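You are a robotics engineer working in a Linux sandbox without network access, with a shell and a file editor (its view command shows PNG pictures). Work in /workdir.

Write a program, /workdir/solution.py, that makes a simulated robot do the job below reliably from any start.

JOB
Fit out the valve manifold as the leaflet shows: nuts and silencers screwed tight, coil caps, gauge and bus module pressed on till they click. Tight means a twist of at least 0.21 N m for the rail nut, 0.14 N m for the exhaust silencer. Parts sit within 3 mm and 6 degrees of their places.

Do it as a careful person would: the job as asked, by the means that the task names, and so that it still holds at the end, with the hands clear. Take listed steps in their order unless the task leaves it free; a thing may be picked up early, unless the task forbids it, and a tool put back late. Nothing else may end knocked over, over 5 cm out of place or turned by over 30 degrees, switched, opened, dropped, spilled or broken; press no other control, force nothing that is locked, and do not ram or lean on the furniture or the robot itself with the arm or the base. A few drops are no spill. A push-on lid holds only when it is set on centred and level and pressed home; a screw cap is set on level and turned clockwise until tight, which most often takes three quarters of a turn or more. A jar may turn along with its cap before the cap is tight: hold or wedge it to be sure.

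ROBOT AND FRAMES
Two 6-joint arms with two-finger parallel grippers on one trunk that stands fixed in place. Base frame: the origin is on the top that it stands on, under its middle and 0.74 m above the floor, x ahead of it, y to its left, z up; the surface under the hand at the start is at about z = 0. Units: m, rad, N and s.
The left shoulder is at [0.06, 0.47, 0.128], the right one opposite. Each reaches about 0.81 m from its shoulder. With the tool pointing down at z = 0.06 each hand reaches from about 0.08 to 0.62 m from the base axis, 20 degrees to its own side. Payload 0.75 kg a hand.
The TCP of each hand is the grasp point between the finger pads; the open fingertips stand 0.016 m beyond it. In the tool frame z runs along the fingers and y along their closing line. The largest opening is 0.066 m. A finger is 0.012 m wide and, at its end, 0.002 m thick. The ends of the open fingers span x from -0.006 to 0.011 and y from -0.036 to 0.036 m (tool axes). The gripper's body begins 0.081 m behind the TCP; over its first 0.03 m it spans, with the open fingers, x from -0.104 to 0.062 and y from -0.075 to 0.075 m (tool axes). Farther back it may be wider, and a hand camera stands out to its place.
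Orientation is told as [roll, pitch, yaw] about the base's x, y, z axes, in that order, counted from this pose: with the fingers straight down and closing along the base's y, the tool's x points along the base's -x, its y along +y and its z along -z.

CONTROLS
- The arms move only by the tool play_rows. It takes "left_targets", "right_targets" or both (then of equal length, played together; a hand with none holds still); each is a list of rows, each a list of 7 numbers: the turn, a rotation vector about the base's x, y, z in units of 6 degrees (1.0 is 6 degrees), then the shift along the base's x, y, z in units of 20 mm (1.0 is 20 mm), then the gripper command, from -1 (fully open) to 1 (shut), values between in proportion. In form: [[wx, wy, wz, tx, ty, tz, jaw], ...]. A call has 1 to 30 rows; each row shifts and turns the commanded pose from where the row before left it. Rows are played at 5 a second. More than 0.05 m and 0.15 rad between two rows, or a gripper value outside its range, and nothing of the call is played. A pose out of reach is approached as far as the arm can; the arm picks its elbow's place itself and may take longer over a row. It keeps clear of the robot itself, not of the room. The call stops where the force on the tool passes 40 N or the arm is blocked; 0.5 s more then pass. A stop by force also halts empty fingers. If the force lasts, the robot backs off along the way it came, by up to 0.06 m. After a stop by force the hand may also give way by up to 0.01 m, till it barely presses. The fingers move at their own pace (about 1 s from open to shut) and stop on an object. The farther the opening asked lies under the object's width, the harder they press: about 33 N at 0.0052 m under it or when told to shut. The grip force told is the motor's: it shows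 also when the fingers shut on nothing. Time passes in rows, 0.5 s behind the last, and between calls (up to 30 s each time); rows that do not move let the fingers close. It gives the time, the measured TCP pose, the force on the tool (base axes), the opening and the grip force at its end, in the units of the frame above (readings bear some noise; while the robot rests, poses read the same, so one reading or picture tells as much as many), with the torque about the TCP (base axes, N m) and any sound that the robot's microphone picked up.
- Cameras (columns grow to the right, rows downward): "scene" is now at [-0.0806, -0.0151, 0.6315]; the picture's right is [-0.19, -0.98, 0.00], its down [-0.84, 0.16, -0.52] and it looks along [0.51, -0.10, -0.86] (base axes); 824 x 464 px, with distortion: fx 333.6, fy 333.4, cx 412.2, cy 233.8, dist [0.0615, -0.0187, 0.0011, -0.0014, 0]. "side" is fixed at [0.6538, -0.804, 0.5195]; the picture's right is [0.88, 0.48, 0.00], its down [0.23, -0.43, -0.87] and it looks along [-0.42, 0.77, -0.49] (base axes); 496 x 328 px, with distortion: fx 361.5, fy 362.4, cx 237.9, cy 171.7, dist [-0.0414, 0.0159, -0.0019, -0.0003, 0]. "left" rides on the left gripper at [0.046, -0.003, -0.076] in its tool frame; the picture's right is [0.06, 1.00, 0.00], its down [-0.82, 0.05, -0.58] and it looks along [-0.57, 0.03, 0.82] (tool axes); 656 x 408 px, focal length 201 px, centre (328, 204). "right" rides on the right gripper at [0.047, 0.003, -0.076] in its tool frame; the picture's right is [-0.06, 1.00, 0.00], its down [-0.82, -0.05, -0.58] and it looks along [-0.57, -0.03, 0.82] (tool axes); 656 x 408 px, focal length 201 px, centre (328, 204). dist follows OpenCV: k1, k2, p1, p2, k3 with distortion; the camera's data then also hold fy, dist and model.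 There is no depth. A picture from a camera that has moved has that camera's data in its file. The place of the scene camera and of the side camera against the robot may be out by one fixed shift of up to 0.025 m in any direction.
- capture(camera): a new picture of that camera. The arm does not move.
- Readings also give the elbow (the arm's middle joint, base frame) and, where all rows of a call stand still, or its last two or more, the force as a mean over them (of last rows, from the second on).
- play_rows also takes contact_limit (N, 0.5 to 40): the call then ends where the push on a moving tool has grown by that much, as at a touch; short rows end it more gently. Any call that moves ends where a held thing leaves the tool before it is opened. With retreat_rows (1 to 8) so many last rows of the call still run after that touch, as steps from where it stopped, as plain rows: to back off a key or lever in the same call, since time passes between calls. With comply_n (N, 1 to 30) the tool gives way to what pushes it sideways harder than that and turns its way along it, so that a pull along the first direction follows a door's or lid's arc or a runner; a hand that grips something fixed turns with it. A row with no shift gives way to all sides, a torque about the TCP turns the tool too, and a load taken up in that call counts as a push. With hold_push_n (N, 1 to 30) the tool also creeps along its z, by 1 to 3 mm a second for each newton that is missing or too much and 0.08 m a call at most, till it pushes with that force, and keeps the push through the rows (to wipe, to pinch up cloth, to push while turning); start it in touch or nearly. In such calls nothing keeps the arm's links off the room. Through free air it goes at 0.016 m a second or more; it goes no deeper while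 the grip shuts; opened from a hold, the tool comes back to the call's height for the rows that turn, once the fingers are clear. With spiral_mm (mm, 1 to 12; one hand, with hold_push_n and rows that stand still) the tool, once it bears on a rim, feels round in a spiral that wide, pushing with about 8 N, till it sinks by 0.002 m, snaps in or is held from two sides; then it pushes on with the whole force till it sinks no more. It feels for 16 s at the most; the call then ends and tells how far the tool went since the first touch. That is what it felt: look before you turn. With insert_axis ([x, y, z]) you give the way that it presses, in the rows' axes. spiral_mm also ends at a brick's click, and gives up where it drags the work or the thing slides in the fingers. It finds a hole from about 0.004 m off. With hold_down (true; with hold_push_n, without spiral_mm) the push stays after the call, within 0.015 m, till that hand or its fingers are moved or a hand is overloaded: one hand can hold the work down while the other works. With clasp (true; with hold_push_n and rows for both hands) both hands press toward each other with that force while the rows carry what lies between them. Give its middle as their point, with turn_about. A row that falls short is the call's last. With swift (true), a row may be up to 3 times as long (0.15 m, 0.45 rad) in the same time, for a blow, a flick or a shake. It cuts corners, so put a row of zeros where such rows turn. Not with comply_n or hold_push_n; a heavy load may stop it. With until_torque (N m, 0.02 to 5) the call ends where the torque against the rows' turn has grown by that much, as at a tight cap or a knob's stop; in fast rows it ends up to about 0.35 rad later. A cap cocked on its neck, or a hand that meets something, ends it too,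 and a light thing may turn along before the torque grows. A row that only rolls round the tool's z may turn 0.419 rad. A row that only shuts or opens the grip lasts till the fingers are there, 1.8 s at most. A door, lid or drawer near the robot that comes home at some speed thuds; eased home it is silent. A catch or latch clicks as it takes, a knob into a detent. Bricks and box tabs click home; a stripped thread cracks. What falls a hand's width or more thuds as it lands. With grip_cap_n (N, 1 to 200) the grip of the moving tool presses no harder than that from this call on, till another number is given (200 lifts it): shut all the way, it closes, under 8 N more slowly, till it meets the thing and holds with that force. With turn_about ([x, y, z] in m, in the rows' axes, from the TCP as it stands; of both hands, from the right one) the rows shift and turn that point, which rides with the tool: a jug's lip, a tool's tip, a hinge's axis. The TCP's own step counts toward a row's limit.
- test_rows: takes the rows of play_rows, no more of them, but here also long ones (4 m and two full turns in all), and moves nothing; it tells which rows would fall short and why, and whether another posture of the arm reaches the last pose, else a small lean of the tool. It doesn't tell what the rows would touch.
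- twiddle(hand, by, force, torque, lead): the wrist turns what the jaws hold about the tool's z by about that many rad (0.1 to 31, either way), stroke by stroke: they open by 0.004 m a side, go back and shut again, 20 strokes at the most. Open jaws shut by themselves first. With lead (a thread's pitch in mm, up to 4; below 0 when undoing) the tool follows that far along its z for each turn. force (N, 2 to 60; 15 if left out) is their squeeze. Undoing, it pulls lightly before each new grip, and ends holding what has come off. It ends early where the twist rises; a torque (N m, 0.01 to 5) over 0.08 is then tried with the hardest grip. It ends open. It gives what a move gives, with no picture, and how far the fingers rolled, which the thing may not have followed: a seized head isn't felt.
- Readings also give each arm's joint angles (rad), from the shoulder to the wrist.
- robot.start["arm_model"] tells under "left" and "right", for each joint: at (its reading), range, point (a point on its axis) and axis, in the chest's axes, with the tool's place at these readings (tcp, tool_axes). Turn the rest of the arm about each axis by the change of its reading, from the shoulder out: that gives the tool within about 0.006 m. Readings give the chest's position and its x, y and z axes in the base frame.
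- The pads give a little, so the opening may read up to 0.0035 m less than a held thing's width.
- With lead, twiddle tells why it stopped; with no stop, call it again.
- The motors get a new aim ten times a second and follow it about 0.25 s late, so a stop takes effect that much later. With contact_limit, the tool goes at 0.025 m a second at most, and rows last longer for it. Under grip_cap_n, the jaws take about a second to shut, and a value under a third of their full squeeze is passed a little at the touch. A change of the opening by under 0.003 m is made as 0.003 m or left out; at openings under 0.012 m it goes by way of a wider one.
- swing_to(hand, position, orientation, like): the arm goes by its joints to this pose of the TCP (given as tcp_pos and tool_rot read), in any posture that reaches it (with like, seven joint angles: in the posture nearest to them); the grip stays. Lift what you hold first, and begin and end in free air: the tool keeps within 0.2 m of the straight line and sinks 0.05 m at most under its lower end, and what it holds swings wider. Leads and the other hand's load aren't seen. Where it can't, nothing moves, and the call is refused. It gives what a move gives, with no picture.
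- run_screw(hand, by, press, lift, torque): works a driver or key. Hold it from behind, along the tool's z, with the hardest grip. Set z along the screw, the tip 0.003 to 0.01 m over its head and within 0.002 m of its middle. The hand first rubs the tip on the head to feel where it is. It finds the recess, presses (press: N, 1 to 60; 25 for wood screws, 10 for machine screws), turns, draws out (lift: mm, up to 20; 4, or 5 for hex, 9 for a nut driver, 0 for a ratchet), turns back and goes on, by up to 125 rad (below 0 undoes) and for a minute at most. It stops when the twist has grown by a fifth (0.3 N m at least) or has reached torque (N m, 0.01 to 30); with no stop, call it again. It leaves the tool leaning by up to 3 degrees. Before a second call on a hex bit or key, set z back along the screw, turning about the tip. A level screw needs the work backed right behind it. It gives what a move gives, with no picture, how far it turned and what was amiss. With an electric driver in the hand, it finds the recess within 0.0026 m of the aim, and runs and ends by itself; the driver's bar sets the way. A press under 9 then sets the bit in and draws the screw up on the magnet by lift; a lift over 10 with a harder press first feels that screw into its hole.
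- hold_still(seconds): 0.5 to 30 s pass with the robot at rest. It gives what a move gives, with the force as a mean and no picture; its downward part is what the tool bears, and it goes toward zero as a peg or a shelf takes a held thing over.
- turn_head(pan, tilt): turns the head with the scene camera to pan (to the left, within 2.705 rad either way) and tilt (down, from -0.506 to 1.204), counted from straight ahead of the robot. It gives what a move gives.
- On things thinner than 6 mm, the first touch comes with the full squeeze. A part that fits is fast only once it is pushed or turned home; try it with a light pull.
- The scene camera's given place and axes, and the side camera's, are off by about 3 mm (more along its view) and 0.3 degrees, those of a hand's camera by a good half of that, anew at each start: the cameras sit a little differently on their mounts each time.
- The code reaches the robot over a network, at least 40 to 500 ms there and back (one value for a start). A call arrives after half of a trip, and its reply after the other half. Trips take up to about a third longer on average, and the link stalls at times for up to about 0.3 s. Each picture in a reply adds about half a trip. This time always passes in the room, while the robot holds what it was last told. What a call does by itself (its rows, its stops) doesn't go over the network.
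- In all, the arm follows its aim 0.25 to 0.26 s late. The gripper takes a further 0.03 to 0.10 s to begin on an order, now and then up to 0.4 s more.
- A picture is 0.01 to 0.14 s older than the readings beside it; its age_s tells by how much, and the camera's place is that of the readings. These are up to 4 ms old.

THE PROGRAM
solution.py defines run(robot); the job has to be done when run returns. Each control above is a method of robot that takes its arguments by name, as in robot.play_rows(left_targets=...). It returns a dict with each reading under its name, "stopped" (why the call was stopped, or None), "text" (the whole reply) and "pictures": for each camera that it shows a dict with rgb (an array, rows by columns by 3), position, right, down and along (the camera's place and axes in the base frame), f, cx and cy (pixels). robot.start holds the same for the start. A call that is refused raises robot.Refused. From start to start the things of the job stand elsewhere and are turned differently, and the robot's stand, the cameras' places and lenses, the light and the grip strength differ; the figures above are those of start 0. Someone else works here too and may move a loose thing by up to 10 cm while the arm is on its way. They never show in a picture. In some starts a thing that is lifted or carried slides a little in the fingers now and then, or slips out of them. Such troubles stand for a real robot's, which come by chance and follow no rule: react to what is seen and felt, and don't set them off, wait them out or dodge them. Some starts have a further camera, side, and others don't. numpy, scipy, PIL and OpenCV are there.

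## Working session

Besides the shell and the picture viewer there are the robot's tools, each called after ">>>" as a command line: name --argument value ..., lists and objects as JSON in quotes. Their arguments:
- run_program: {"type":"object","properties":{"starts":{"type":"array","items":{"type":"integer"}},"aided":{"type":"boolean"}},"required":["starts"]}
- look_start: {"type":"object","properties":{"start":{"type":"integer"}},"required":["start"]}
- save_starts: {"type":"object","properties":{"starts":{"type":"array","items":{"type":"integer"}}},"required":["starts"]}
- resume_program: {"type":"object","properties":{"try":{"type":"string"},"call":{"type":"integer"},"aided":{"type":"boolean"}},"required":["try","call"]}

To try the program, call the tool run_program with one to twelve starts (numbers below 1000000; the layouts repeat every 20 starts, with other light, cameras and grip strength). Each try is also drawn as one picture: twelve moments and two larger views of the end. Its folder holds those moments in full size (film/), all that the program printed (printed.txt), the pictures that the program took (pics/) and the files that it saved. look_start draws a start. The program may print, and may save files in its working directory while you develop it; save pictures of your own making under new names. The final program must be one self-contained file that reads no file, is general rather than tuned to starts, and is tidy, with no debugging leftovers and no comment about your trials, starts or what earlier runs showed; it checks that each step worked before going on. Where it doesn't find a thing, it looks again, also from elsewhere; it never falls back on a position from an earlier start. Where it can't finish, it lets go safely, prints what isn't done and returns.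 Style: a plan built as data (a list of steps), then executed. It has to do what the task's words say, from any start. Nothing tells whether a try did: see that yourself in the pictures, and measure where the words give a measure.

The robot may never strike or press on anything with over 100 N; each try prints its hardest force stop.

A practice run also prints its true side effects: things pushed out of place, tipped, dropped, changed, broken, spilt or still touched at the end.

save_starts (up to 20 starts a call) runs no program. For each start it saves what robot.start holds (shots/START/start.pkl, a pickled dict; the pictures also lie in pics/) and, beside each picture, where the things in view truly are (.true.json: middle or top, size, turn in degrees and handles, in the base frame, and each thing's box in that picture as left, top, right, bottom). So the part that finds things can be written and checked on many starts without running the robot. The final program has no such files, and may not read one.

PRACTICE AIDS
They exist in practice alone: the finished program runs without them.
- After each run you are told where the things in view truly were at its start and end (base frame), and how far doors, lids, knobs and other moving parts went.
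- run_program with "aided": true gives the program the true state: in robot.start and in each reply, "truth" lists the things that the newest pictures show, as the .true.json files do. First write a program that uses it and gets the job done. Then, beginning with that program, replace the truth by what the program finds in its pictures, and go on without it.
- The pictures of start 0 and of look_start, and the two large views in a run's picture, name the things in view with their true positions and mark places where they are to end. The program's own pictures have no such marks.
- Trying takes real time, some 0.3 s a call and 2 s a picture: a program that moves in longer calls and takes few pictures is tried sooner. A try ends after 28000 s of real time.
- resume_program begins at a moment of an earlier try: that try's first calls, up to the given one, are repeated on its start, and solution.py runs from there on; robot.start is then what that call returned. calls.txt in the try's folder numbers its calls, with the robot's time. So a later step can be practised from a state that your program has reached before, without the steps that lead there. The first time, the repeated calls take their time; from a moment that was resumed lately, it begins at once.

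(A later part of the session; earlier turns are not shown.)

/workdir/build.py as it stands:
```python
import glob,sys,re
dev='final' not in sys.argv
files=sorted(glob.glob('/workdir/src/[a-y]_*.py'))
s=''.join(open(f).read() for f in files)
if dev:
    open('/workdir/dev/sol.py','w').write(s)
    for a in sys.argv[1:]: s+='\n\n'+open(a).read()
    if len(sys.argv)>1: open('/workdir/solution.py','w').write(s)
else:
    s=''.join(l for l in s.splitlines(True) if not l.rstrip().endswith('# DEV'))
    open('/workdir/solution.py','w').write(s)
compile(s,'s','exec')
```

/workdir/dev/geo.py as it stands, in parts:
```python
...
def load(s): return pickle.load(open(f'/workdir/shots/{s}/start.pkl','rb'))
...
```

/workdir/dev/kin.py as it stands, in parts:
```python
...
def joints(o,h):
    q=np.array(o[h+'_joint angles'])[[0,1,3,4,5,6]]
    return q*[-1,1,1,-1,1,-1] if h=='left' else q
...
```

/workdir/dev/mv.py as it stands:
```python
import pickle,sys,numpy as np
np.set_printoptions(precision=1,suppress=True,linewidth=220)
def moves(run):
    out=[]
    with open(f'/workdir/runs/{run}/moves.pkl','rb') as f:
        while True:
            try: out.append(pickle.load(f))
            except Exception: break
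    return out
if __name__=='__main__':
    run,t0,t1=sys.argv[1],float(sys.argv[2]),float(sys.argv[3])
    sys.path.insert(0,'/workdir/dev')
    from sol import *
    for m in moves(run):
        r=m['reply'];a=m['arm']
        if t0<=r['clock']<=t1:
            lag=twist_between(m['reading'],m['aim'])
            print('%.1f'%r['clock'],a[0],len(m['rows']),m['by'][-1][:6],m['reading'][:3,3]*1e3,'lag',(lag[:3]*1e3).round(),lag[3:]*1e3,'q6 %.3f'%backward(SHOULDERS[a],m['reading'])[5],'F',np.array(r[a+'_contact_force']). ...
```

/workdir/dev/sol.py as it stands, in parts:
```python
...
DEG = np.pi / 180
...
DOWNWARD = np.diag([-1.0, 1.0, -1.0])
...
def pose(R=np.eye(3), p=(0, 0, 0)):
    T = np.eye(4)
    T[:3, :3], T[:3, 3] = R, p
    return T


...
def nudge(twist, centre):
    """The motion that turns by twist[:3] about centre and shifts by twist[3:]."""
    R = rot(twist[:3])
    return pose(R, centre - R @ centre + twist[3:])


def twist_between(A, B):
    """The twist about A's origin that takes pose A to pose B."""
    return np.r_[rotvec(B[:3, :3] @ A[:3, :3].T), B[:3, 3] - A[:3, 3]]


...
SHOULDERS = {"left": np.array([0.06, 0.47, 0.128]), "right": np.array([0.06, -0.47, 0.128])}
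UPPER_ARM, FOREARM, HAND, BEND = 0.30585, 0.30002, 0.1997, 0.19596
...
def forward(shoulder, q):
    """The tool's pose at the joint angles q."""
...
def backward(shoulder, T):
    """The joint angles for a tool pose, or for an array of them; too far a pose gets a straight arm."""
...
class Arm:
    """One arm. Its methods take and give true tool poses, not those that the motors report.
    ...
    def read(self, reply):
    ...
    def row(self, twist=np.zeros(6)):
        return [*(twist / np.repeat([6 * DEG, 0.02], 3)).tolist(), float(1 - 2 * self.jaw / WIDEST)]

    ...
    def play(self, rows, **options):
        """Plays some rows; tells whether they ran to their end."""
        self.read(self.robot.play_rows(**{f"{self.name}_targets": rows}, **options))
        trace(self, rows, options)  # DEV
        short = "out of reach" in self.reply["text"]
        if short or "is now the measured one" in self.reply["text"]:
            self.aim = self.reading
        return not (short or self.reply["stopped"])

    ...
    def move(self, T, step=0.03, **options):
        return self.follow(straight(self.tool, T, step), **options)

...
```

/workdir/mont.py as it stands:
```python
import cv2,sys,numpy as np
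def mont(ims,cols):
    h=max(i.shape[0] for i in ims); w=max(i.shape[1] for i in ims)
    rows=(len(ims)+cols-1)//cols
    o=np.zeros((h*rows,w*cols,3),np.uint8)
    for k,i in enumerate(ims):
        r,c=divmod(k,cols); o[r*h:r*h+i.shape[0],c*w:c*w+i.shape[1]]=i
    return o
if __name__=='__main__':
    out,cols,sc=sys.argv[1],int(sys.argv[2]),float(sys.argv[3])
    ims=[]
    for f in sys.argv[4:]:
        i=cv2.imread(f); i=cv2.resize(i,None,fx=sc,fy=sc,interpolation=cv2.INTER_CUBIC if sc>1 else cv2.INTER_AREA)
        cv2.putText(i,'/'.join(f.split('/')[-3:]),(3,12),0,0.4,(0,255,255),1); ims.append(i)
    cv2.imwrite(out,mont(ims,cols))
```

View /workdir/v/a.png

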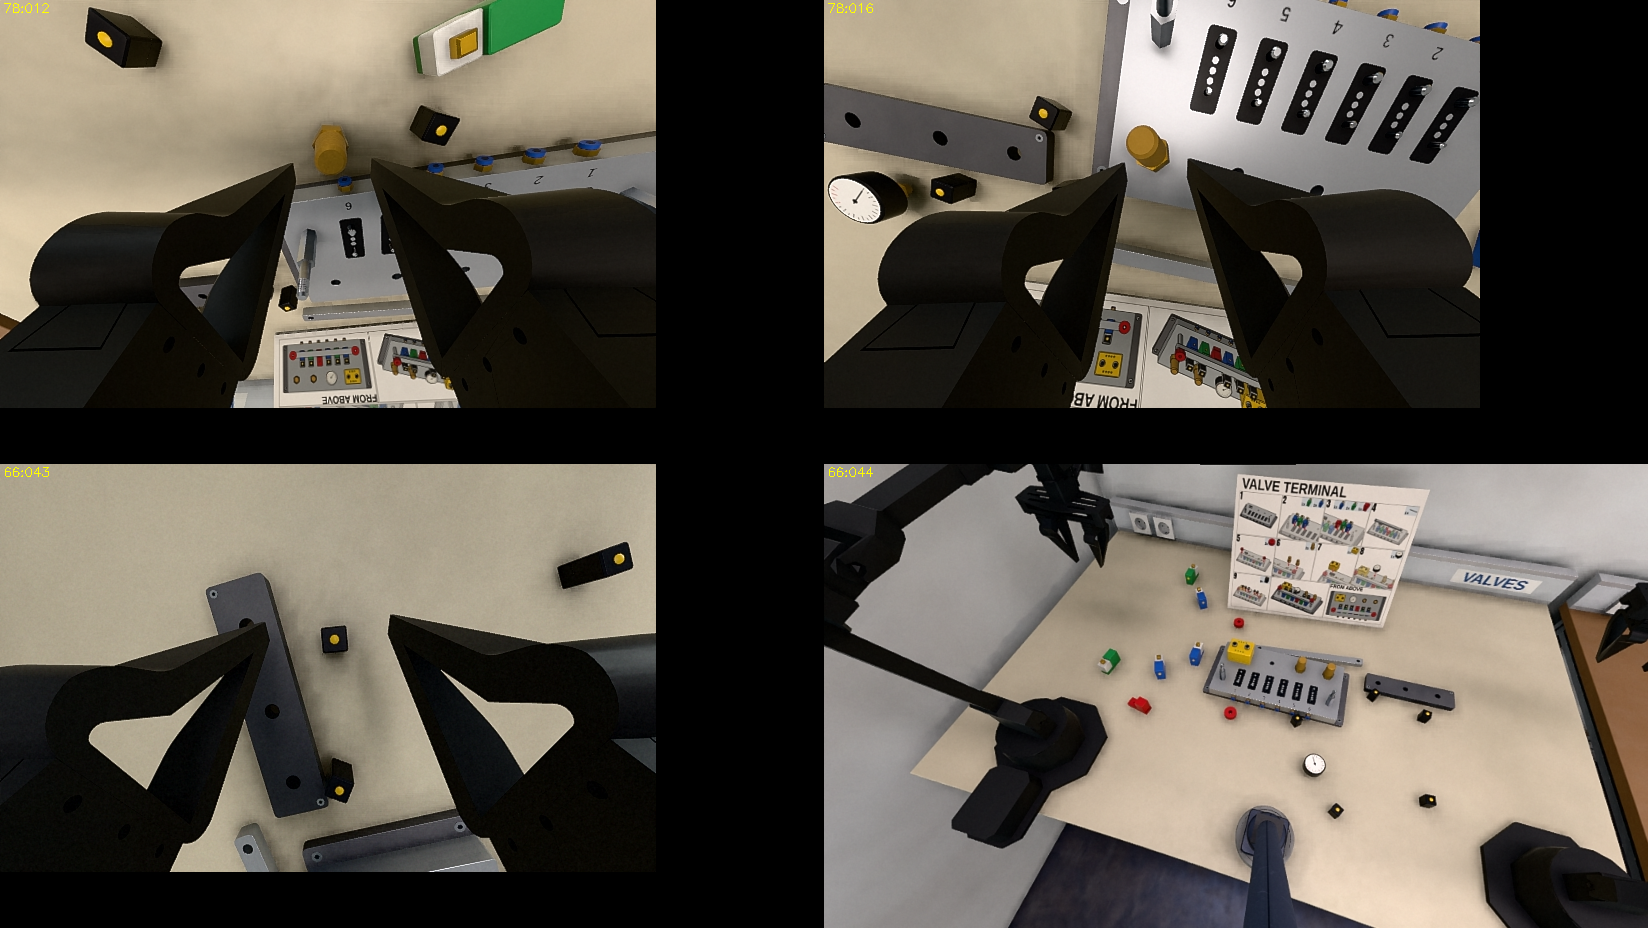

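```bash
cd /workdir/dev
cat > t22.py <<'EOF'
from vt import *
from mv import moves
def series(run,a):
    M=[m for m in moves(run) if m['arm']==a]; out=[]
    C=None
    for m in M:
        if m['opts'] or m['reply']['stopped'] or 'out of reach' in m['reply']['text']: break
        rows=np.array(m['rows'])[:,:6]*np.repeat([6*DEG,.02],3)
        if C is None:
            C=pose(DOWNWARD,m['aim'][:3,3]-rows[:,3:].sum(0))
        qs=[]
        for r in rows: C=nudge(r,C[:3,3])@C; qs.append(C)
        out.append((np.array(qs),backward(SHOULDERS[a],m['reading']),m))
    return out
if __name__=='__main__':
    run,a=sys.argv[1:3]
    S=series(run,a);pq=None
    for C,q,m in S[:int(sys.argv[3])]:
        c=backward(SHOULDERS[a],C[-1])
        J=np.array([twist_between(forward(SHOULDERS[a],q),forward(SHOULDERS[a],q+d))/1e-5 for d in np.eye(6)*1e-5])
        r=m['reply'];tau=J@np.r_[r[a+'_ft_torque'],r[a+'_contact_force']]
        if pq is not None: print('%6.1f %2d'%(r['clock'],len(C)),' '.join('%7.1f'%v for v in (q-pq)[:5]*1e3),'| e',' '.join('%5.1f'%v for v in (c-q)[:5]*1e3),'| t',' '.join('%5.1f'%v for v in -tau[:5]),'| %.2f %.2f'%(np.sin(q[1]+BEND),np.sin(q[1]+q[2])),(m['load'] or '')[:3])
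        pq=q
EOF
python t22.py 011_start65 left 90
```

```text
  11.3 10  -859.2   132.1    67.7    -0.4  -291.0 | e   0.3   0.2  -5.6  -0.2   9.6 | t  -0.3   1.7   2.0  -0.3   0.1 | 0.14 0.99 
  15.5 15    36.7   -21.6   203.8   -71.6  -285.5 | e   3.9 -36.6   4.1  -4.7  -2.8 | t   0.1  -0.6   3.4   0.0   2.4 | 0.12 0.94 
  19.9 17  -241.9   167.3  -161.6   353.1   275.1 | e  -3.1  -1.4 -19.7   2.4  11.7 | t  -1.2  -1.0  -4.6   0.2  -2.3 | 0.28 0.94 
  23.9 15   215.1  -317.8   403.7  -351.8  -628.3 | e   1.7 -31.4   1.1   4.3  -0.7 | t   0.6  -0.0   3.9   0.3   2.3 | -0.03 0.91 
  27.8 15   285.8   177.2  -236.2  -333.6   408.8 | e   0.7  -8.7 -13.2  -0.4   4.7 | t   1.3  -1.0  -4.8  -0.5  -2.4 | 0.15 0.93 
  34.5 28   594.5  -138.3  -289.9   337.0   518.2 | e   1.2 -24.6 -23.8   4.5  14.4 | t   0.3  -2.0  -1.6   0.2   0.5 | 0.01 1.00 
  73.0  7   262.2   -15.6   623.9   -95.4  -732.7 | e  -4.0   6.3  -1.0   9.1  -1.9 | t  -0.0   1.7   1.8   0.0   0.1 | -0.01 0.85 
  75.0  5    -0.7   131.0    82.1   -19.1  -214.0 | e  -6.1   0.1  -4.1  19.4   5.9 | t   0.0   2.1   2.5   0.2   0.4 | 0.12 0.72 
  76.2  1     2.0     3.0    -0.6    -1.7     0.6 | e  -8.0  -2.9  -3.6  21.2   5.2 | t   0.3   1.8   1.6   0.2  -0.1 | 0.13 0.72 
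  83.0 30 -1079.2   209.0  -470.7    -4.5   463.7 | e  -1.0 -10.3   9.4   0.3  -9.7 | t  -0.0   1.8   1.9   0.1   0.2 | 0.33 0.87 blu
  84.1  1     0.1    15.1     1.6     4.7   -12.0 | e  -3.2 -15.0   6.1   5.9 -11.3 | t  -0.1   0.8  -0.4   0.0  -1.0 | 0.34 0.87 blu
  84.9  1    -1.4    -2.7     0.6     7.9    -6.1 | e  -3.4 -46.1  -7.2  -0.4   3.0 | t  -0.1  -3.0  -1.8  -0.2   0.6 | 0.34 0.87 blu
  85.7  1     0.2    -2.8    -0.5    -7.0     6.4 | e  -4.7 -40.8  -7.9   0.3   2.8 | t  -0.3  -3.2  -2.7  -0.6   0.1 | 0.34 0.87 blu
  87.7  5    -3.4    22.5    22.5     0.4   -46.1 | e  -3.4  -5.5   9.1   3.7 -10.0 | t  -0.3   4.3   3.6   0.3  -0.2 | 0.36 0.85 blu
  88.8  1     0.0     0.0     0.0     0.0     0.0 | e  -3.3 -12.7   9.3   3.0  -5.7 | t  -0.1   3.3   2.1   0.2  -0.2 | 0.36 0.85 blu
  89.8  1    -2.8     1.2    -2.6    -3.0    -5.9 | e  -0.5 -13.9  11.8   6.0   0.2 | t   0.7   1.6   1.2   0.4  -0.1 | 0.36 0.85 blu
  91.0  3     1.9   -70.0   -70.5     8.9   139.1 | e  -1.2 -45.1  -9.8   2.2   5.9 | t  -0.3  -2.5  -1.9  -0.3   0.3 | 0.29 0.91 
  96.7 21  -406.2   -99.5   192.2   113.0  -173.1 | e  -3.9  -0.9  -1.3   2.8   7.0 | t   0.1   2.0   2.1   0.2   0.1 | 0.20 0.87 
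  98.8  5    -0.1   100.4    75.3    -8.1  -180.1 | e  -3.0  -0.9  -2.3   7.6   8.1 | t   0.1   1.9   2.2   0.0   0.3 | 0.29 0.77 
  99.6  1     0.5     6.1    -3.6     9.1    -1.7 | e  -2.2  -5.3 -14.9   8.7   9.7 | t  -0.1  -1.0  -4.7  -0.1  -2.3 | 0.30 0.77 
 101.3  1    -0.6     3.1    -2.7     3.2    -2.0 | e  -1.5  -8.4 -12.1   5.5  11.7 | t   0.3  -0.8  -4.1  -0.1  -1.9 | 0.30 0.77 
 104.4 12   286.3    56.1  -262.1    -7.8   210.5 | e  -2.4  -5.1  -0.5   7.9   3.3 | t  -0.1   1.8   2.0  -0.0   0.3 | 0.36 0.88 gre
 105.6  1    -3.4     5.0    13.4    16.0   -23.6 | e  -2.7  -6.4  -1.2   4.8   2.9 | t  -0.4   2.1   2.3  -0.0   0.4 | 0.36 0.87 gre
 106.4  1     2.5     1.9    -0.4   -11.4    -3.5 | e  -0.3 -33.0 -16.8   6.2   9.5 | t   0.3  -2.6  -2.1  -0.0  -0.4 | 0.36 0.87 gre
 108.1  4    -1.0    17.6    20.2     4.6   -43.5 | e  -5.8  -0.6   1.9  12.0  -0.1 | t  -0.4   6.3   6.2   0.2   0.7 | 0.38 0.86 gre
 109.2  1    -0.7    -0.6     0.5     2.1    -1.0 | e  -3.0  -6.4  -0.6   6.4   4.0 | t  -0.1   2.1   0.3   0.1  -0.6 | 0.38 0.86 gre
 110.2  1     2.4     0.6    -0.7    -3.9    -1.4 | e  -5.3  -7.0   0.1  10.3   5.4 | t   0.2   1.7   1.6   0.0   0.0 | 0.38 0.86 gre
 111.7  4     1.2   -72.0   -67.0     3.7   134.5 | e  -0.2 -34.6 -23.4   4.3  17.8 | t   0.3  -3.1  -2.5   0.0   0.1 | 0.31 0.92 
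 117.2 20  1384.4  -225.8   361.6   -16.3  -112.7 | e   0.3   2.2   1.4   6.3   0.6 | t  -0.0   1.3   1.6  -0.0   0.0 | 0.09 0.86 
 119.0  4    -2.6   113.7    84.2    10.4  -196.0 | e   0.0  -1.7  -0.0   2.3   5.1 | t  -0.4   2.0   2.3  -0.2   0.3 | 0.20 0.74 
 120.7  1    -1.0     2.8    -0.4    -0.2    -0.5 | e   1.0  -4.5   0.4   2.5   5.6 | t  -0.6   1.7   1.6  -0.1   0.0 | 0.21 0.74 
 125.7 21 -1423.5   244.4  -535.8    -5.6   290.5 | e   1.2  -9.8   5.5  -7.8  -3.2 | t  -0.0   1.9   1.8  -0.0   0.2 | 0.44 0.90 blu
 126.8  1    -1.5    13.5     2.5     5.4   -10.7 | e  -1.6 -16.3   8.4   0.2  -8.2 | t  -0.2   1.4   0.6   0.1  -0.5 | 0.45 0.89 blu
 127.6  1    -2.6    -6.3     8.7     6.4   -16.4 | e  -0.2 -50.6   0.1  -4.1   3.5 | t  -0.3  -0.0   4.8   0.0   3.1 | 0.44 0.89 blu
 128.4  1     1.5    -4.5    -4.9    -6.1     8.4 | e  -1.8 -46.4 -15.4  -3.3  10.9 | t  -0.5  -3.6  -2.6  -0.4   0.0 | 0.44 0.90 blu
 130.4  5    -3.7    23.9    16.0     7.5   -35.2 | e   1.1 -11.1   8.9  -4.9 -10.5 | t  -0.1   4.4   3.3   0.1  -0.1 | 0.46 0.88 blu
 131.6  1    -0.0    -0.1     0.1     0.1    -0.2 | e  -0.9 -14.5   2.2  -1.2   2.1 | t  -0.1   2.7   2.1   0.1   0.3 | 0.46 0.88 blu
 132.6  1    -2.0    -0.9     1.6     6.2    -1.6 | e   1.2 -13.6   0.6  -7.3   3.7 | t  -0.2   0.8  -0.4  -0.0  -0.3 | 0.46 0.88 blu
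 134.0  4     0.7   -65.7   -74.7     6.1   137.6 | e   2.3 -43.3 -14.1  -9.7   7.7 | t  -0.1  -3.4  -2.3  -0.1   0.2 | 0.40 0.94 
 141.3 30   415.9   172.4  -349.1   -17.6   186.0 | e   1.7  -5.6 -22.2   3.4   8.5 | t   0.5  -0.9  -4.7   0.1  -3.4 | 0.55 0.98 
 143.1  6    43.2    62.2    63.8    -2.5  -128.7 | e  -2.2  -7.5   4.8   2.2  -9.0 | t  -0.3   2.6   2.5   0.0   0.5 | 0.60 0.95 
 145.0  4     4.3    68.0    62.7    -8.7  -132.9 | e  -1.0  -9.8   3.5   4.2  -2.7 | t   0.3   2.8   2.5   0.1   0.5 | 0.66 0.90 
 145.8  1     2.4     0.1    -1.2    -3.6     4.9 | e  -1.0 -25.3 -11.1   7.7   1.9 | t   0.9  -2.4  -4.7   0.2  -2.3 | 0.66 0.91 
 147.0  1    -0.4     0.2    -2.5     2.0     0.9 | e  -0.5 -25.5  -8.6   5.7   1.0 | t   0.5  -1.1  -3.7   0.2  -2.1 | 0.66 0.91 
 153.8 30  -421.4  -229.0   -13.6     5.9   243.9 | e  -0.6 -48.5   2.9  -6.7   2.3 | t  -0.8   0.2   5.2  -0.2   3.6 | 0.47 0.98 bla
 156.4 10  -100.7    29.6   175.0    -0.3  -210.8 | e  -0.3 -12.9   8.8  -4.6  -5.0 | t  -0.2   2.1   2.1  -0.0   0.3 | 0.49 0.92 bla
 157.6  1    -0.1     8.9     2.1    -0.6    -0.6 | e  -1.3 -11.5  -6.4  -2.9   6.0 | t  -0.1  -0.8  -3.6  -0.2  -2.0 | 0.50 0.92 bla
 159.4  4    -1.7    20.2    12.0     1.7   -28.3 | e  -0.0  -6.7   8.9  -5.5  -8.8 | t  -0.5   6.5   4.8  -0.1   0.2 | 0.52 0.90 bla
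 160.5  1     0.4    -1.1     1.8    -1.0    -2.5 | e  -1.0 -10.3   4.8  -3.4  -1.5 | t  -0.2   3.8   2.3  -0.0  -0.1 | 0.52 0.90 bla
 161.5  1    -0.1     4.7    -0.5     0.5     0.7 | e  -0.9 -14.9   5.2  -3.9  -2.2 | t  -0.0   1.3   0.1  -0.0  -0.5 | 0.52 0.90 bla
 162.9  4     1.2   -52.4   -77.6     0.5   135.9 | e   1.7 -50.0  -7.3  -4.2  -0.7 | t  -0.1  -3.4  -2.5  -0.1   0.1 | 0.48 0.95 
 166.6 12   769.1    -9.8   105.4    -6.3  -111.5 | e   7.3  -6.4   5.0  -5.7   1.8 | t   0.4   2.0   2.1   0.2   0.4 | 0.47 0.92 
 168.7  5     5.2    79.3    71.8     5.7  -149.6 | e   5.1 -11.1   4.9  -3.8   4.8 | t   0.4   2.5   2.4   0.1   0.4 | 0.54 0.85 
 169.7  1     0.0    -0.3     6.3     1.5    -8.2 | e   5.1 -10.8  -1.4  -5.3  12.9 | t  -0.5   3.3   3.5   0.0   0.7 | 0.54 0.84 
 173.8 17  -759.4    89.9  -324.5     1.4   232.4 | e   0.6 -15.2   7.7  -4.3   2.8 | t  -0.2   2.2   2.2  -0.0   0.5 | 0.61 0.94 gre
 175.0  1    -0.2     4.3    11.3    -1.3   -17.5 | e   8.7 -16.4   8.6 -12.0   1.8 | t   0.3   2.7   2.6   0.1   0.6 | 0.61 0.94 gre
 175.8  1     3.8    -5.9    12.0    -8.4   -10.1 | e   6.4 -50.0  -3.6  -5.5  12.1 | t  -0.0  -0.1   5.4   0.1   3.8 | 0.61 0.94 gre
 176.6  1     1.8    -2.2    -5.6     0.0     8.3 | e   2.7  -9.0 -20.6   1.3  18.2 | t   0.5  -2.1  -5.5   0.1  -3.0 | 0.61 0.94 gre
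 177.4  1    -0.2     7.1   -13.5     3.9    12.1 | e  -1.0 -14.2  -9.2  -0.7   6.6 | t  -0.3  -1.7  -5.5  -0.2  -3.2 | 0.61 0.94 gre
 178.6  1    -0.0    -2.9    12.2    -5.8   -14.2 | e  -0.9 -50.5  -0.0  -2.1   4.6 | t  -0.4   0.5   5.7  -0.1   3.9 | 0.61 0.94 gre
 180.0  4    -1.4    11.2    24.0     5.5   -43.1 | e  -0.2  -4.1  -0.6  -1.6   4.6 | t  -0.4   3.5   2.4   0.1  -0.1 | 0.62 0.93 gre
 181.1  1     0.2     0.1    -0.3    -0.0     0.1 | e  -0.5 -13.3   3.6   0.6   2.3 | t   0.4   5.8   6.7   0.5   2.0 | 0.62 0.93 gre
 182.1  1    -0.9    -1.2     6.5     3.8    -5.0 | e   0.4 -12.2  -2.9  -3.2   7.4 | t  -0.1   2.2   2.6   0.1   0.8 | 0.62 0.92 gre
 183.6  4     1.8   -49.3   -78.2     1.9   128.0 | e   1.2 -51.0 -11.0  -1.0   8.7 | t  -0.3  -3.6  -2.1  -0.2   0.2 | 0.58 0.97 
 188.6 18    36.6  -828.0  1080.7     6.5  -239.6 | e   1.1 -11.0   2.9  -1.5   5.2 | t   0.5   1.3   2.5   0.3   0.3 | -0.21 0.87 
 191.0  5    -1.4   142.3    93.1    -3.0  -234.3 | e   2.3 -14.7   5.5  -2.0   6.7 | t   0.0   1.5   2.3   0.1   0.2 | -0.07 0.73 
 192.9  1     0.5     3.4     2.9    -1.9    -3.6 | e   1.8 -18.1   2.6  -0.1  10.3 | t  -0.0   1.1   1.2   0.1  -0.0 | -0.07 0.73 
 199.7 30   -86.9   732.7 -1405.3    -9.9   670.6 | e  -4.7  -6.3 -22.5   5.2  14.7 | t  -0.4  -2.2  -6.1  -0.4  -3.9 | 0.62 1.00 blu
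 201.1  4    -5.1    73.9   105.0    -2.0  -183.6 | e  -3.1 -12.5   4.0   7.6   6.7 | t   0.4   2.6   2.3   0.1   0.5 | 0.67 0.97 blu
 202.2  1     6.9   -42.0    83.2   -10.5  -100.5 | e   3.3 -61.5  11.1   1.8  -1.8 | t   0.3   0.9   6.0   0.3   4.1 | 0.64 0.95 blu
 203.2  1     0.3   -18.2    19.4    -2.4   -20.1 | e   1.3 -53.0  -0.0   2.7  10.0 | t  -0.2  -0.2   5.2   0.1   3.9 | 0.63 0.95 blu
 204.1  1     0.5     5.0   -11.2    -4.8    16.4 | e  -2.4 -14.9  -9.7   7.0   7.9 | t   0.6  -1.9  -5.7  -0.1  -3.5 | 0.63 0.95 blu
 206.0  5    -1.2     6.3    38.2    -0.4   -60.6 | e  -1.5  -5.8  -1.7  10.2   8.0 | t   0.4   3.6   1.5   0.3  -0.5 | 0.64 0.94 blu
 207.1  1    -0.2    -1.2     2.2     0.2    -3.4 | e  -2.0 -14.8   2.6   8.6   5.0 | t  -0.6   6.0   6.9   0.3   2.3 | 0.64 0.94 blu
 208.2  1     0.2     1.1     4.0     4.4    -0.3 | e  -2.3 -15.9  -1.4   4.1   5.4 | t  -0.5   1.8   2.4  -0.0   0.9 | 0.64 0.94 blu
 209.4  3     0.1   -48.9   -76.0     7.2   123.1 | e   0.7 -49.7 -17.3   3.6  13.4 | t  -0.2  -4.3  -2.8  -0.1  -0.1 | 0.60 0.97 
 212.8  9   321.1   425.4  -651.4   -89.3   212.5 | e  -3.4 -22.9  12.2   4.8   0.8 | t   0.2   3.1   2.9   0.4   1.3 | 0.88 1.00 
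 214.9  5    -2.6    22.5   127.9    -5.2  -148.3 | e  -2.8 -13.1   3.7   5.4   1.1 | t   0.4   3.5   2.5   0.3   0.7 | 0.89 0.99 
 215.8  1     0.3     8.2    -8.0     3.0     4.1 | e  -3.3 -14.4 -10.5   9.6   6.0 | t   0.7  -2.2  -5.2  -0.0  -4.3 | 0.89 0.99 
 217.0  1    -0.7     2.8    -6.0     3.1     2.8 | e  -2.6 -17.2  -4.5   6.5   3.2 | t   0.9  -2.9  -6.7  -0.2  -5.4 | 0.89 0.99 
 220.3 13  -236.8  -759.6   931.3    31.5  -195.7 | e  -2.8 -18.2  -2.8   5.4  10.3 | t  -0.5   1.3   2.5   0.0   0.9 | 0.34 0.95 cla
 221.7  1    -2.2    -6.2    11.5     5.9    -9.9 | e  -2.1 -44.6  -8.5   5.6  12.0 | t  -0.2  -0.5   4.9   0.2   3.4 | 0.33 0.95 cla
 222.6  1     1.6     1.0    -1.5    -4.6     1.9 | e   2.1 -11.6 -23.4   3.6  18.4 | t   0.7  -2.2  -5.3  -0.1  -2.6 | 0.33 0.95 cla
 223.4  1     0.4    -0.8    -3.5     0.8     1.5 | e   0.0  -9.6 -21.3   4.4  17.4 | t   0.5  -1.5  -5.1  -0.0  -2.6 | 0.33 0.95 cla
 226.5 11    -0.4    48.4    70.8   -13.1  -122.1 | e  -4.1  -7.7  -0.4  11.5   7.9 | t  -0.2   4.1   3.9   0.1   0.5 | 0.37 0.90 cla
 227.6  1     0.0     0.0     0.0     0.0     0.0 | e  -3.0 -14.0  -3.1   4.2   9.6 | t  -0.2   2.2   2.7  -0.1   0.7 | 0.37 0.90 cla
 228.6  1    -0.5     0.1     0.3    -0.6    -0.1 | e  -2.5 -14.1  -3.4   4.8   9.7 | t  -0.1   0.9   1.0  -0.0   0.5 | 0.37 0.90 cla
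 230.1  4     1.1   -54.3   -87.9    12.6   137.9 | e  -0.0 -43.5 -20.6   2.0  20.0 | t  -0.3  -3.2  -2.2  -0.2   0.1 | 0.32 0.96 
 233.8 13   961.5  -201.1   430.1    61.5   -95.8 | e  -3.3   1.4  -3.4   7.5  -0.3 | t   0.1   1.6   1.8   0.0   0.1 | 0.13 0.86 
```

```bash
cd /workdir/dev && cat > t23.py <<'EOF'
from t22 import *
ALL=[]
for run in ['011_start%d'%s for s in (65,72,79,69,66,78)]:
  for a in('left','right'):
    S=series(run,a)
    if len(S)<25: continue
    sh=SHOULDERS[a];pq=None;X=[];E=[];T=[];Q=[];d=np.zeros(6);N=[]
    for C,q,m in S:
        cs=backward(sh,C);c=cs[-1]
        if pq is not None:
            if len(C)>2: d=m['drag'].copy()
            else: d=np.clip(d+(q-pq)/1.5e-3,-1,1)
            contact=m['by'][-1]=='set_jaw' or (m['by'][-3]=='do' and m['by'][-2]=='move') or m['by'][-2]=='do'
            if not contact: X.append((q,d.copy()));E.append(c-q);T.append(m['reply']['clock']);Q.append(q);N.append(len(C))
        pq=q
    E=np.array(E)*1e3;R=np.zeros_like(E);co=[]
    for j in range(6):
        A=[]
        for q,d in X:
            u,f,h=np.sin([q[1]+BEND,q[1]+q[2],q[1]+q[2]+q[4]])
            A.append([1,d[j]]+{1:[u,u*d[j]],2:[f],3:[np.sin(q[3])*np.sin(q[4])],4:[h]}.get(j,[]))
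        A=np.array(A);p=np.linalg.lstsq(A,E[:,j],rcond=None)[0];R[:,j]=E[:,j]-A@p;co.append(p.round(0))
    W=[]
    for q,r in zip(Q,R):
        W.append(twist_between(forward(sh,q),forward(sh,q+r*1e-3))*1e3)
    W=np.array(W)
    print(run,a,len(E),*co,'\n   joint sd',R.std(0).round(1),'cart sd',W.std(0).round(2))
    ALL.append((np.array(T),R,W,np.array(N)))
print(np.corrcoef(np.concatenate([r for _,r,_,_ in ALL]).T).round(2))
print(np.corrcoef(np.concatenate([w for _,_,w,_ in ALL]).T).round(2))
for lo,hi in((0,1),(1,1.6),(1.6,2.5),(2.5,4),(4,6),(6,10),(10,20)):
    D=np.array([w[j]-w[i] for t,r,w,n in ALL for i in range(len(t)) for j in range(i+1,len(t)) if lo<t[j]-t[i]<=hi])
    print(lo,hi,len(D),D.std(0).round(2))
EOF
python t23.py
```

```text
011_start65 left 69 [0. 2.] [-17.  13. -22.   6.] [-3.  8. -6.] [ 1. -1. -9.] [ 6.  3. 16.] [-2.  2.] 
   joint sd [3.3 9.7 6.8 5.8 5.9 6.8] cart sd [9.6 6.7 4.  1.2 1.3 4. ]
011_start69 right 17 [-1.  3.] [ -2.  19. -41.   2.] [  84.   -0. -106.] [-1.  3. -2.] [ 25.  -4. -76.] [2. 1.] 
   joint sd [ 2.7 13.  18.4  6.8 14.8  5.3] cart sd [10.7  6.6  4.3  1.2  1.6  6. ]
011_start78 right 27 [1. 2.] [-19.  16.  -2.  -3.] [  9.   8. -28.] [-4.  2.  5.] [ 13.   4. -23.] [4. 1.] 
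   joint sd [ 2.4 13.5  8.8  4.9  6.5  4.7] cart sd [ 8.5 10.8  2.8  1.8  1.2  5.5]
[[ 1.  -0.1  0.1 -0.8  0.1  0.7]
 [-0.1  1.  -0.4  0.2  0.3 -0.1]
 [ 0.1 -0.4  1.  -0.1 -0.8  0.1]
 [-0.8  0.2 -0.1  1.  -0.  -0.8]
 [ 0.1  0.3 -0.8 -0.   1.   0. ]
 [ 0.7 -0.1  0.1 -0.8  0.   1. ]]
[[ 1.   0.   0.   0.   0.4 -0.1]
 [ 0.   1.  -0.  -0.4  0.2 -0.7]
 [ 0.  -0.   1.   0.   0.1  0.1]
 [ 0.  -0.4  0.   1.   0.   0.2]
 [ 0.4  0.2  0.1  0.   1.  -0.1]
 [-0.1 -0.7  0.1  0.2 -0.1  1. ]]
0 1 28 [15.1 12.7  4.5  1.9  1.6  8.3]
1 1.6 20 [12.6  8.9  5.5  1.1  1.5  7. ]
1.6 2.5 40 [13.6 10.6  5.9  1.5  1.9  8.9]
2.5 4 41 [13.5 12.3  4.8  1.9  1.5  8.6]
4 6 53 [12.  11.1  4.6  1.6  1.9  6.6]
6 10 144 [13.  11.6  5.7  2.1  1.6  6.8]
10 20 301 [13.1 11.2  4.8  2.   1.9  6.7]
```

```bash
cd /workdir && cat > dev/ex5.py <<'EOF'
def run(robot):
    arm=Arm(robot,'left'); D={}
    def rec(k): D.setdefault(k,[]).append((arm.reply['clock'],arm.joints.copy(),backward(arm.shoulder,arm.aim),arm.reply['left_joint angles'],arm.force,arm.reply['left_ft_torque']))
    arm.move(pose(DOWNWARD,[.33,.2,.2]))
    for k in range(30): arm.play([arm.row()]); rec('zero')
    for k in range(20): arm.read(robot.hold_still(seconds=0.5)); rec('still')
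    for name,n,o in(('step',1,{}),('step3',3,{}),('limit',1,dict(contact_limit=40)),('comply',1,dict(comply_n=30)),('swift',1,dict(swift=True))):
        for s in(1,-1):
            for k in range(16):
                aim=forward(arm.shoulder,backward(arm.shoulder,arm.aim)+s*np.array([10,14,-12,12,-12,10])*1e-3)
                rows=[arm.row(twist_between(arm.aim,aim))]+[arm.row()]*(n-1); arm.aim=aim
                arm.play(rows,**o); rec(name+str(s))
    pickle.dump(D,open('d.pkl','wb'))
EOF
python build.py dev/trace.py dev/ex5.py
```

```text
(no output)
```

>>> run_program --starts '[65,72]' --aided true

```text
start 65: the program ran to its end; ended at 198 s after 211 calls; force stops 0; side effects: none; picture: runs/012_start65/film.png
truly, at the start (base frame, m): blue valve middle [0.34, 0.506, 0.019], turned 72.0 degrees; green valve middle [0.447, 0.319, 0.019], turned -45.0 degrees; blue valve middle [0.328, 0.57, 0.019], turned -154.0 degrees; blanking plate middle [0.446, 0.212, 0.017], turned 44.0 degrees; green valve middle [0.152, 0.157, 0.019], turned -60.0 degrees; blue valve middle [0.161, 0.296, 0.019], turned 98.0 degrees; clamp rail middle [0.448, 0.021, 0.006], turned -94.0 degrees; coil cap middle [0.247, -0.182, 0.013], turned -108.0 degrees; coil cap middle [0.396, -0.204, 0.013], turned -10.0 degrees; coil cap middle [0.16, -0.215, 0.013], turned 96.0 degrees; coil cap middle [0.219, -0.258, 0.013], turned 39.0 degrees; coil cap middle [0.28, -0.223, 0.013], turned -9.0 degrees; rail nut middle [0.427, 0.384, 0.008], turned -77.0 degrees; rail nut middle [0.362, 0.435, 0.008], turned 79.0 degrees; exhaust silencer middle [0.124, 0.004, 0.024], turned 136.0 degrees; exhaust silencer middle [0.385, -0.069, 0.024], turned 145.0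 degrees
truly, at the end (base frame, m): blue valve middle [0.34, 0.506, 0.019], turned 72.0 degrees; green valve middle [0.447, 0.319, 0.019], turned -45.0 degrees; blue valve middle [0.328, 0.57, 0.019], turned -154.0 degrees; blanking plate middle [0.446, 0.212, 0.017], turned 44.0 degrees; green valve middle [0.152, 0.157, 0.019], turned -60.0 degrees; blue valve middle [0.161, 0.296, 0.019], turned 98.0 degrees; clamp rail middle [0.448, 0.021, 0.006], turned -94.0 degrees; coil cap middle [0.247, -0.182, 0.013], turned -108.0 degrees; coil cap middle [0.396, -0.204, 0.013], turned -10.0 degrees; coil cap middle [0.16, -0.215, 0.013], turned 96.0 degrees; coil cap middle [0.219, -0.258, 0.013], turned 39.0 degrees; coil cap middle [0.28, -0.223, 0.013], turned -9.0 degrees; rail nut middle [0.427, 0.384, 0.008], turned -77.0 degrees; rail nut middle [0.362, 0.435, 0.008], turned 79.0 degrees; exhaust silencer middle [0.124, 0.004, 0.024], turned 136.0 degrees; exhaust silencer middle [0.385, -0.069, 0.024], turned 145.0 degrees

start 72: the program ran to its end; ended at 193 s after 211 calls; force stops 0; side effects: none; picture: runs/012_start72/film.png
truly, at the start (base frame, m): blue valve middle [0.353, 0.221, 0.019], turned 18.0 degrees; green valve middle [0.419, 0.256, 0.019], turned 101.0 degrees; blue valve middle [0.267, 0.314, 0.019], turned 175.0 degrees; blanking plate middle [0.177, 0.102, 0.017], turned 163.0 degrees; green valve middle [0.495, 0.387, 0.019], turned -82.0 degrees; blue valve middle [0.392, 0.328, 0.019], turned -95.0 degrees; clamp rail middle [0.466, 0.03, 0.006], turned -72.0 degrees; coil cap middle [0.409, -0.224, 0.013], turned 155.0 degrees; coil cap middle [0.089, -0.178, 0.013], turned 2.0 degrees; coil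 cap middle [0.234, -0.283, 0.013], turned -62.0 degrees; coil cap middle [0.485, -0.156, 0.013], turned -39.0 degrees; coil cap middle [0.108, -0.133, 0.013], turned 53.0 degrees; rail nut middle [0.039, 0.212, 0.008], turned 86.0 degrees; rail nut middle [0.554, 0.252, 0.008], turned -135.0 degrees; exhaust silencer middle [0.205, -0.144, 0.024], turned 118.0 degrees; exhaust silencer middle [0.02, -0.271, 0.024], turned -129.0 degrees
truly, at the end (base frame, m): blue valve middle [0.353, 0.221, 0.019], turned 18.0 degrees; green valve middle [0.419, 0.256, 0.019], turned 101.0 degrees; blue valve middle [0.267, 0.314, 0.019], turned 175.0 degrees; blanking plate middle [0.177, 0.102, 0.017], turned 163.0 degrees; green valve middle [0.495, 0.387, 0.019], turned -82.0 degrees; blue valve middle [0.392, 0.328, 0.019], turned -95.0 degrees; clamp rail middle [0.466, 0.03, 0.006], turned -72.0 degrees; coil cap middle [0.409, -0.224, 0.013], turned 155.0 degrees; coil cap middle [0.089, -0.178, 0.013], turned 2.0 degrees; coil cap middle [0.234, -0.283, 0.013], turned -62.0 degrees; coil cap middle [0.485, -0.156, 0.013], turned -39.0 degrees; coil cap middle [0.108, -0.133, 0.013], turned 53.0 degrees; rail nut middle [0.039, 0.212, 0.008], turned 86.0 degrees; rail nut middle [0.554, 0.252, 0.008], turned -135.0 degrees; exhaust silencer middle [0.205, -0.144, 0.024], turned 118.0 degrees; exhaust silencer middle [0.02, -0.271, 0.024], turned -129.0 degrees
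```

```bash
cd /workdir/dev && cat > t24.py <<'EOF'
from vt import *
np.set_printoptions(precision=1)
sh=SHOULDERS['left']
for s in(65,72):
    D=pickle.load(open(f'../runs/012_start{s}/d.pkl','rb'))
    for k,v in D.items():
        E=np.array([c-q for t,q,c,*_ in v])[4:]*1e3
        W=np.array([twist_between(forward(sh,c),forward(sh,q)) for t,q,c,*_ in v])[4:]*1e3
        print(s,'%-8s'%k,'dt %.2f'%np.diff([x[0] for x in v]).mean(),'mean',E.mean(0),'sd',E.std(0),'dsd',np.diff(E,axis=0).std(0),'cart sd',W.std(0),'dsd',np.diff(W,axis=0).std(0))
    if s==65:
        for k in('zero','step1'):
            print(np.array([twist_between(forward(sh,c),forward(sh,q)) for t,q,c,*_ in D[k]]).T*1e3)
EOF
python t24.py
```

```text
65 zero     dt 0.82 mean [ 1.9 -8.5 -5.3 -2.4  0.   3.6] sd [0.7 1.3 1.4 0.5 0.9 0.7] dsd [0.3 0.4 0.6 0.6 0.6 0.4] cart sd [1.3 1.7 0.  0.1 0.2 0.8] dsd [0.6 0.6 0.  0.1 0.1 0.1]
65 still    dt 1.12 mean [  1.1 -11.8  -7.1  -2.5   0.9   2.8] sd [0.3 1.  0.6 0.6 0.6 0.3] dsd [0.2 0.3 0.4 0.4 0.5 0.3] cart sd [1.  0.5 0.  0.1 0.1 0.2] dsd [0.5 0.2 0.  0.1 0.  0.1]
65 step1    dt 0.83 mean [  3.   -7.1 -12.8   3.6  -2.7   3.9] sd [1.3 2.2 2.6 2.6 3.  2.6] dsd [2.  2.4 3.4 4.2 3.9 4.2] cart sd [3.  2.3 2.4 0.3 0.5 0.7] dsd [3.9 3.3 3.8 0.5 0.3 0.4]
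65 step-1   dt 0.83 mean [ -4.3 -41.7   2.5  -1.7   6.1  -5.3] sd [1.5 1.8 2.3 1.9 3.2 2.9] dsd [2.  2.  3.3 2.9 4.2 5. ] cart sd [2.3 2.6 2.6 0.4 0.6 1.5] dsd [2.8 2.9 4.2 0.5 0.5 0.4]
65 step31   dt 1.21 mean [  0.5  -6.1 -11.2   4.8  -2.1   1.6] sd [1.4 2.  3.3 3.  3.2 3. ] dsd [2.  1.5 4.  5.1 5.1 4.7] cart sd [2.5 2.8 2.8 0.4 0.7 0.7] dsd [3.9 4.7 4.6 0.6 0.4 0.7]
65 step3-1  dt 1.21 mean [ -2.5 -40.5  -0.2  -3.    5.5  -2.5] sd [1.  2.3 3.8 2.4 2.4 2.5] dsd [1.6 3.5 5.6 3.9 2.9 3.8] cart sd [1.8 3.1 2.7 0.7 0.5 1.7] dsd [2.9 3.5 4.4 1.  0.6 0.6]
65 limit1   dt 0.99 mean [  1.2  -5.7 -12.4   4.5  -2.9   1.5] sd [1.8 2.1 3.1 2.8 4.2 3. ] dsd [1.8 3.6 5.3 2.9 6.2 3.4] cart sd [3.  2.9 2.7 0.4 0.5 0.8] dsd [2.5 4.5 4.5 0.4 0.7 0.6]
65 limit-1  dt 0.99 mean [ -3.7 -42.8   2.7  -1.9   5.2  -3.9] sd [1.1 1.4 2.2 1.8 2.5 3.2] dsd [1.5 1.4 2.9 2.3 3.3 4.6] cart sd [1.8 1.9 2.5 0.4 0.4 1.2] dsd [2.2 2.3 3.9 0.5 0.3 0.4]
65 comply1  dt 0.85 mean [ 3.3 -9.8 -7.5  4.4 -4.7  4.1] sd [1.4 1.4 2.2 2.1 3.1 2.6] dsd [1.5 2.4 3.8 3.  5.1 4. ] cart sd [2.4 2.2 2.  0.4 0.4 0.4] dsd [3.  3.8 3.4 0.6 0.5 0.3]
65 comply-1 dt 0.82 mean [ -1.5 -46.2   8.2  -3.5   2.9  -2.2] sd [1.3 1.9 1.6 2.3 1.9 2.8] dsd [1.8 1.7 2.1 3.5 2.2 4.2] cart sd [2.2 2.3 2.7 0.2 0.4 1.5] dsd [3.3 2.1 4.6 0.3 0.4 0.3]
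65 swift1   dt 0.82 mean [  4.4 -10.   -6.3   3.2  -6.7   5. ] sd [1.8 1.5 2.2 2.6 2.4 3.8] dsd [1.4 2.  3.  3.  3.6 4.9] cart sd [2.8 2.6 2.7 0.4 0.2 0.5] dsd [1.9 3.6 4.6 0.5 0.3 0.4]
65 swift-1  dt 0.82 mean [ -2.8 -46.    8.7  -3.    2.2  -4.6] sd [1.3 2.1 3.8 2.3 4.  2.8] dsd [1.7 3.  4.2 3.5 6.6 4. ] cart sd [3.  3.2 2.5 0.8 0.6 1.4] dsd [4.9 4.  4.1 0.4 0.7 0.5]
[[ 7.6  7.6  8.6  8.6  8.6  8.6 10.6 10.6 10.6 10.6 10.6 10.6 10.6 11.6 11.6 11.6 11.6 11.6 11.6 11.6 11.6 11.6 11.6 11.6 11.6 13.6 13.6 13.6 13.6 13.6]
 [ 3.3  5.3  4.3  4.3  4.3  6.3  6.3  6.3  6.3  6.3  6.3  6.3  7.3  8.3  8.3  8.3  8.3  8.3  8.3  8.3  8.3  8.3  8.3 10.3 10.3 10.3 10.3 10.3 10.3 10.3]
 [-0.5 -0.5 -0.5  1.5  1.5  1.5  1.5  1.5  1.5  1.5  1.5  1.5  1.5  1.5  1.5  1.5  1.5  1.5  1.5  1.5  1.5  1.5  1.5  1.5  1.5  1.5  1.5  1.5  1.5  1.5]
 [-0.8 -0.8 -0.6 -0.6 -0.6 -0.8 -0.8 -0.8 -0.8 -0.7 -0.7 -0.7 -0.7 -0.7 -0.6 -0.6 -0.6 -0.6 -0.6 -0.6 -0.7 -0.6 -0.6 -0.6 -0.6 -0.6 -0.6 -0.6 -0.6 -0.6]
 [-0.5 -0.4 -0.5 -0.5 -0.4 -0.1 -0.1  0.   0.   0.   0.   0.1  0.1  0.1  0.3  0.3  0.3  0.3  0.3  0.4  0.4  0.4  0.4  0.4  0.4  0.4  0.4  0.4  0.4  0.4]
 [-2.  -2.3 -2.7 -2.9 -3.1 -3.5 -3.7 -3.9 -4.  -4.1 -4.2 -4.4 -4.5 -4.6 -4.8 -4.9 -5.  -5.1 -5.2 -5.3 -5.4 -5.5 -5.5 -5.6 -5.7 -5.8 -5.8 -5.9 -5.9 -5.9]]
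[[ 7.   8.2 12.  12.4 12.6 13.5 11.9 15.1 12.9 11.2  8.4  4.3 13.5 10.7  6.4  9.5]
 [12.8 20.3 14.7 17.  15.3 20.5 17.6 20.5 21.5 18.4 16.1 21.8 19.  22.4 22.7 19.6]
 [ 4.6  5.9  2.6  5.3 -1.6  0.6  4.  -2.   0.7  5.7 -0.2  2.7 -0.7  3.   4.7  2.2]
 [-3.1 -3.8 -3.  -3.6 -3.9 -3.4 -4.  -3.8 -3.7 -4.5 -3.4 -3.2 -3.4 -3.3 -3.5 -3.3]
 [ 1.1  1.2  1.3  1.3  1.4  1.2  0.5  0.3  0.5  0.3  0.2 -0.4  0.2  0.3  0.1  0. ]
 [-6.  -6.5 -6.1 -5.8 -5.9 -6.6 -6.7 -7.4 -7.1 -7.2 -7.9 -7.8 -7.8 -7.6 -8.2 -8.2]]
72 zero     dt 0.79 mean [-0.1 -8.7 -3.7 -0.6 -0.7 -1.9] sd [0.5 1.1 1.3 0.7 0.9 0.5] dsd [0.3 0.4 0.6 0.4 0.7 0.3] cart sd [1.  1.5 0.  0.2 0.1 0.8] dsd [0.4 0.6 0.  0.1 0.1 0.1]
72 still    dt 1.10 mean [  0.3 -12.9  -5.2   0.2   0.4  -1.6] sd [0.4 0.5 0.6 0.5 0.8 0.5] dsd [0.4 0.3 0.4 0.3 0.4 0.4] cart sd [0.  0.7 0.  0.1 0.1 0.3] dsd [0.  0.5 0.  0.1 0.1 0.1]
72 step1    dt 0.80 mean [  2.2  -4.6 -16.6   4.2  -2.    3.5] sd [1.2 1.6 1.9 2.5 2.  2.2] dsd [2.1 1.6 2.  4.4 2.6 3.7] cart sd [1.9 2.1 2.1 0.2 0.3 0.5] dsd [3.4 3.3 3.7 0.4 0.3 0.4]
72 step-1   dt 0.80 mean [ -1.6 -42.9   0.4  -4.9   7.6  -3. ] sd [1.1 1.7 1.8 2.  2.6 2.9] dsd [1.2 2.  2.8 3.  3.4 4.2] cart sd [1.9 3.4 2.4 0.5 0.3 1.1] dsd [2.4 3.7 3.9 0.4 0.4 0.5]
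72 step31   dt 1.20 mean [  1.8  -7.7 -13.3   3.8  -0.9   2.2] sd [1.3 2.4 3.6 2.1 3.5 2.6] dsd [2.1 3.2 4.8 3.4 5.8 4.2] cart sd [2.4 2.4 2.5 0.5 0.5 0.5] dsd [3.8 3.9 4.5 0.7 0.6 0.4]
72 step3-1  dt 1.20 mean [ -1.6 -42.7  -0.1  -3.9   7.6  -3.6] sd [1.1 2.9 2.9 1.5 3.3 2.5] dsd [1.6 2.6 3.8 2.2 4.3 3. ] cart sd [1.6 3.8 2.3 0.4 0.3 1.3] dsd [2.3 3.2 3.6 0.3 0.6 0.3]
72 limit1   dt 0.95 mean [  2.2  -6.7 -13.6   3.5  -3.3   2.6] sd [1.6 1.9 3.2 3.4 3.2 3. ] dsd [2.4 2.5 3.8 5.1 3.9 5.2] cart sd [2.7 2.9 2.1 0.3 0.4 0.3] dsd [3.8 3.9 4.  0.3 0.4 0.3]
72 limit-1  dt 0.97 mean [ -1.6 -43.4   0.3  -5.1   8.4  -2.9] sd [0.6 1.9 1.8 1.5 2.  3.2] dsd [0.9 1.9 2.6 2.3 2.2 4.9] cart sd [1.1 3.2 2.8 0.4 0.5 1.3] dsd [1.4 2.3 4.2 0.4 0.5 0.3]
72 comply1  dt 0.80 mean [  2.1  -5.1 -15.8   4.8  -2.2   3.3] sd [1.2 2.  2.8 2.2 3.2 2.9] dsd [1.8 3.2 4.3 3.3 5.8 5.1] cart sd [2.9 2.4 2.3 0.4 0.3 0.5] dsd [4.2 4.4 4.1 0.5 0.3 0.6]
72 comply-1 dt 0.81 mean [ -2.1 -42.   -0.8  -3.8   9.9  -4.4] sd [1.5 3.1 1.9 2.6 2.7 3.3] dsd [1.6 2.3 2.8 3.3 3.3 4. ] cart sd [3.4 3.2 2.2 0.4 0.3 1.6] dsd [2.8 3.5 3.1 0.5 0.3 0.4]
72 swift1   dt 0.80 mean [  1.9  -4.2 -17.1   4.2  -1.5   2.3] sd [1.7 2.1 2.7 2.4 3.2 3.9] dsd [3.2 2.9 3.2 4.5 4.2 7. ] cart sd [2.2 2.8 2.8 0.3 0.5 0.5] dsd [2.9 5.  4.5 0.5 0.5 0.6]
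72 swift-1  dt 0.80 mean [ -2.5 -42.5  -0.9  -4.5   9.   -4.7] sd [1.5 2.2 1.6 2.7 1.6 3.1] dsd [1.6 2.1 2.4 3.3 2.4 2.8] cart sd [2.3 2.6 2.5 0.3 0.4 1.3] dsd [2.6 3.1 3.4 0.3 0.5 0.5]
```

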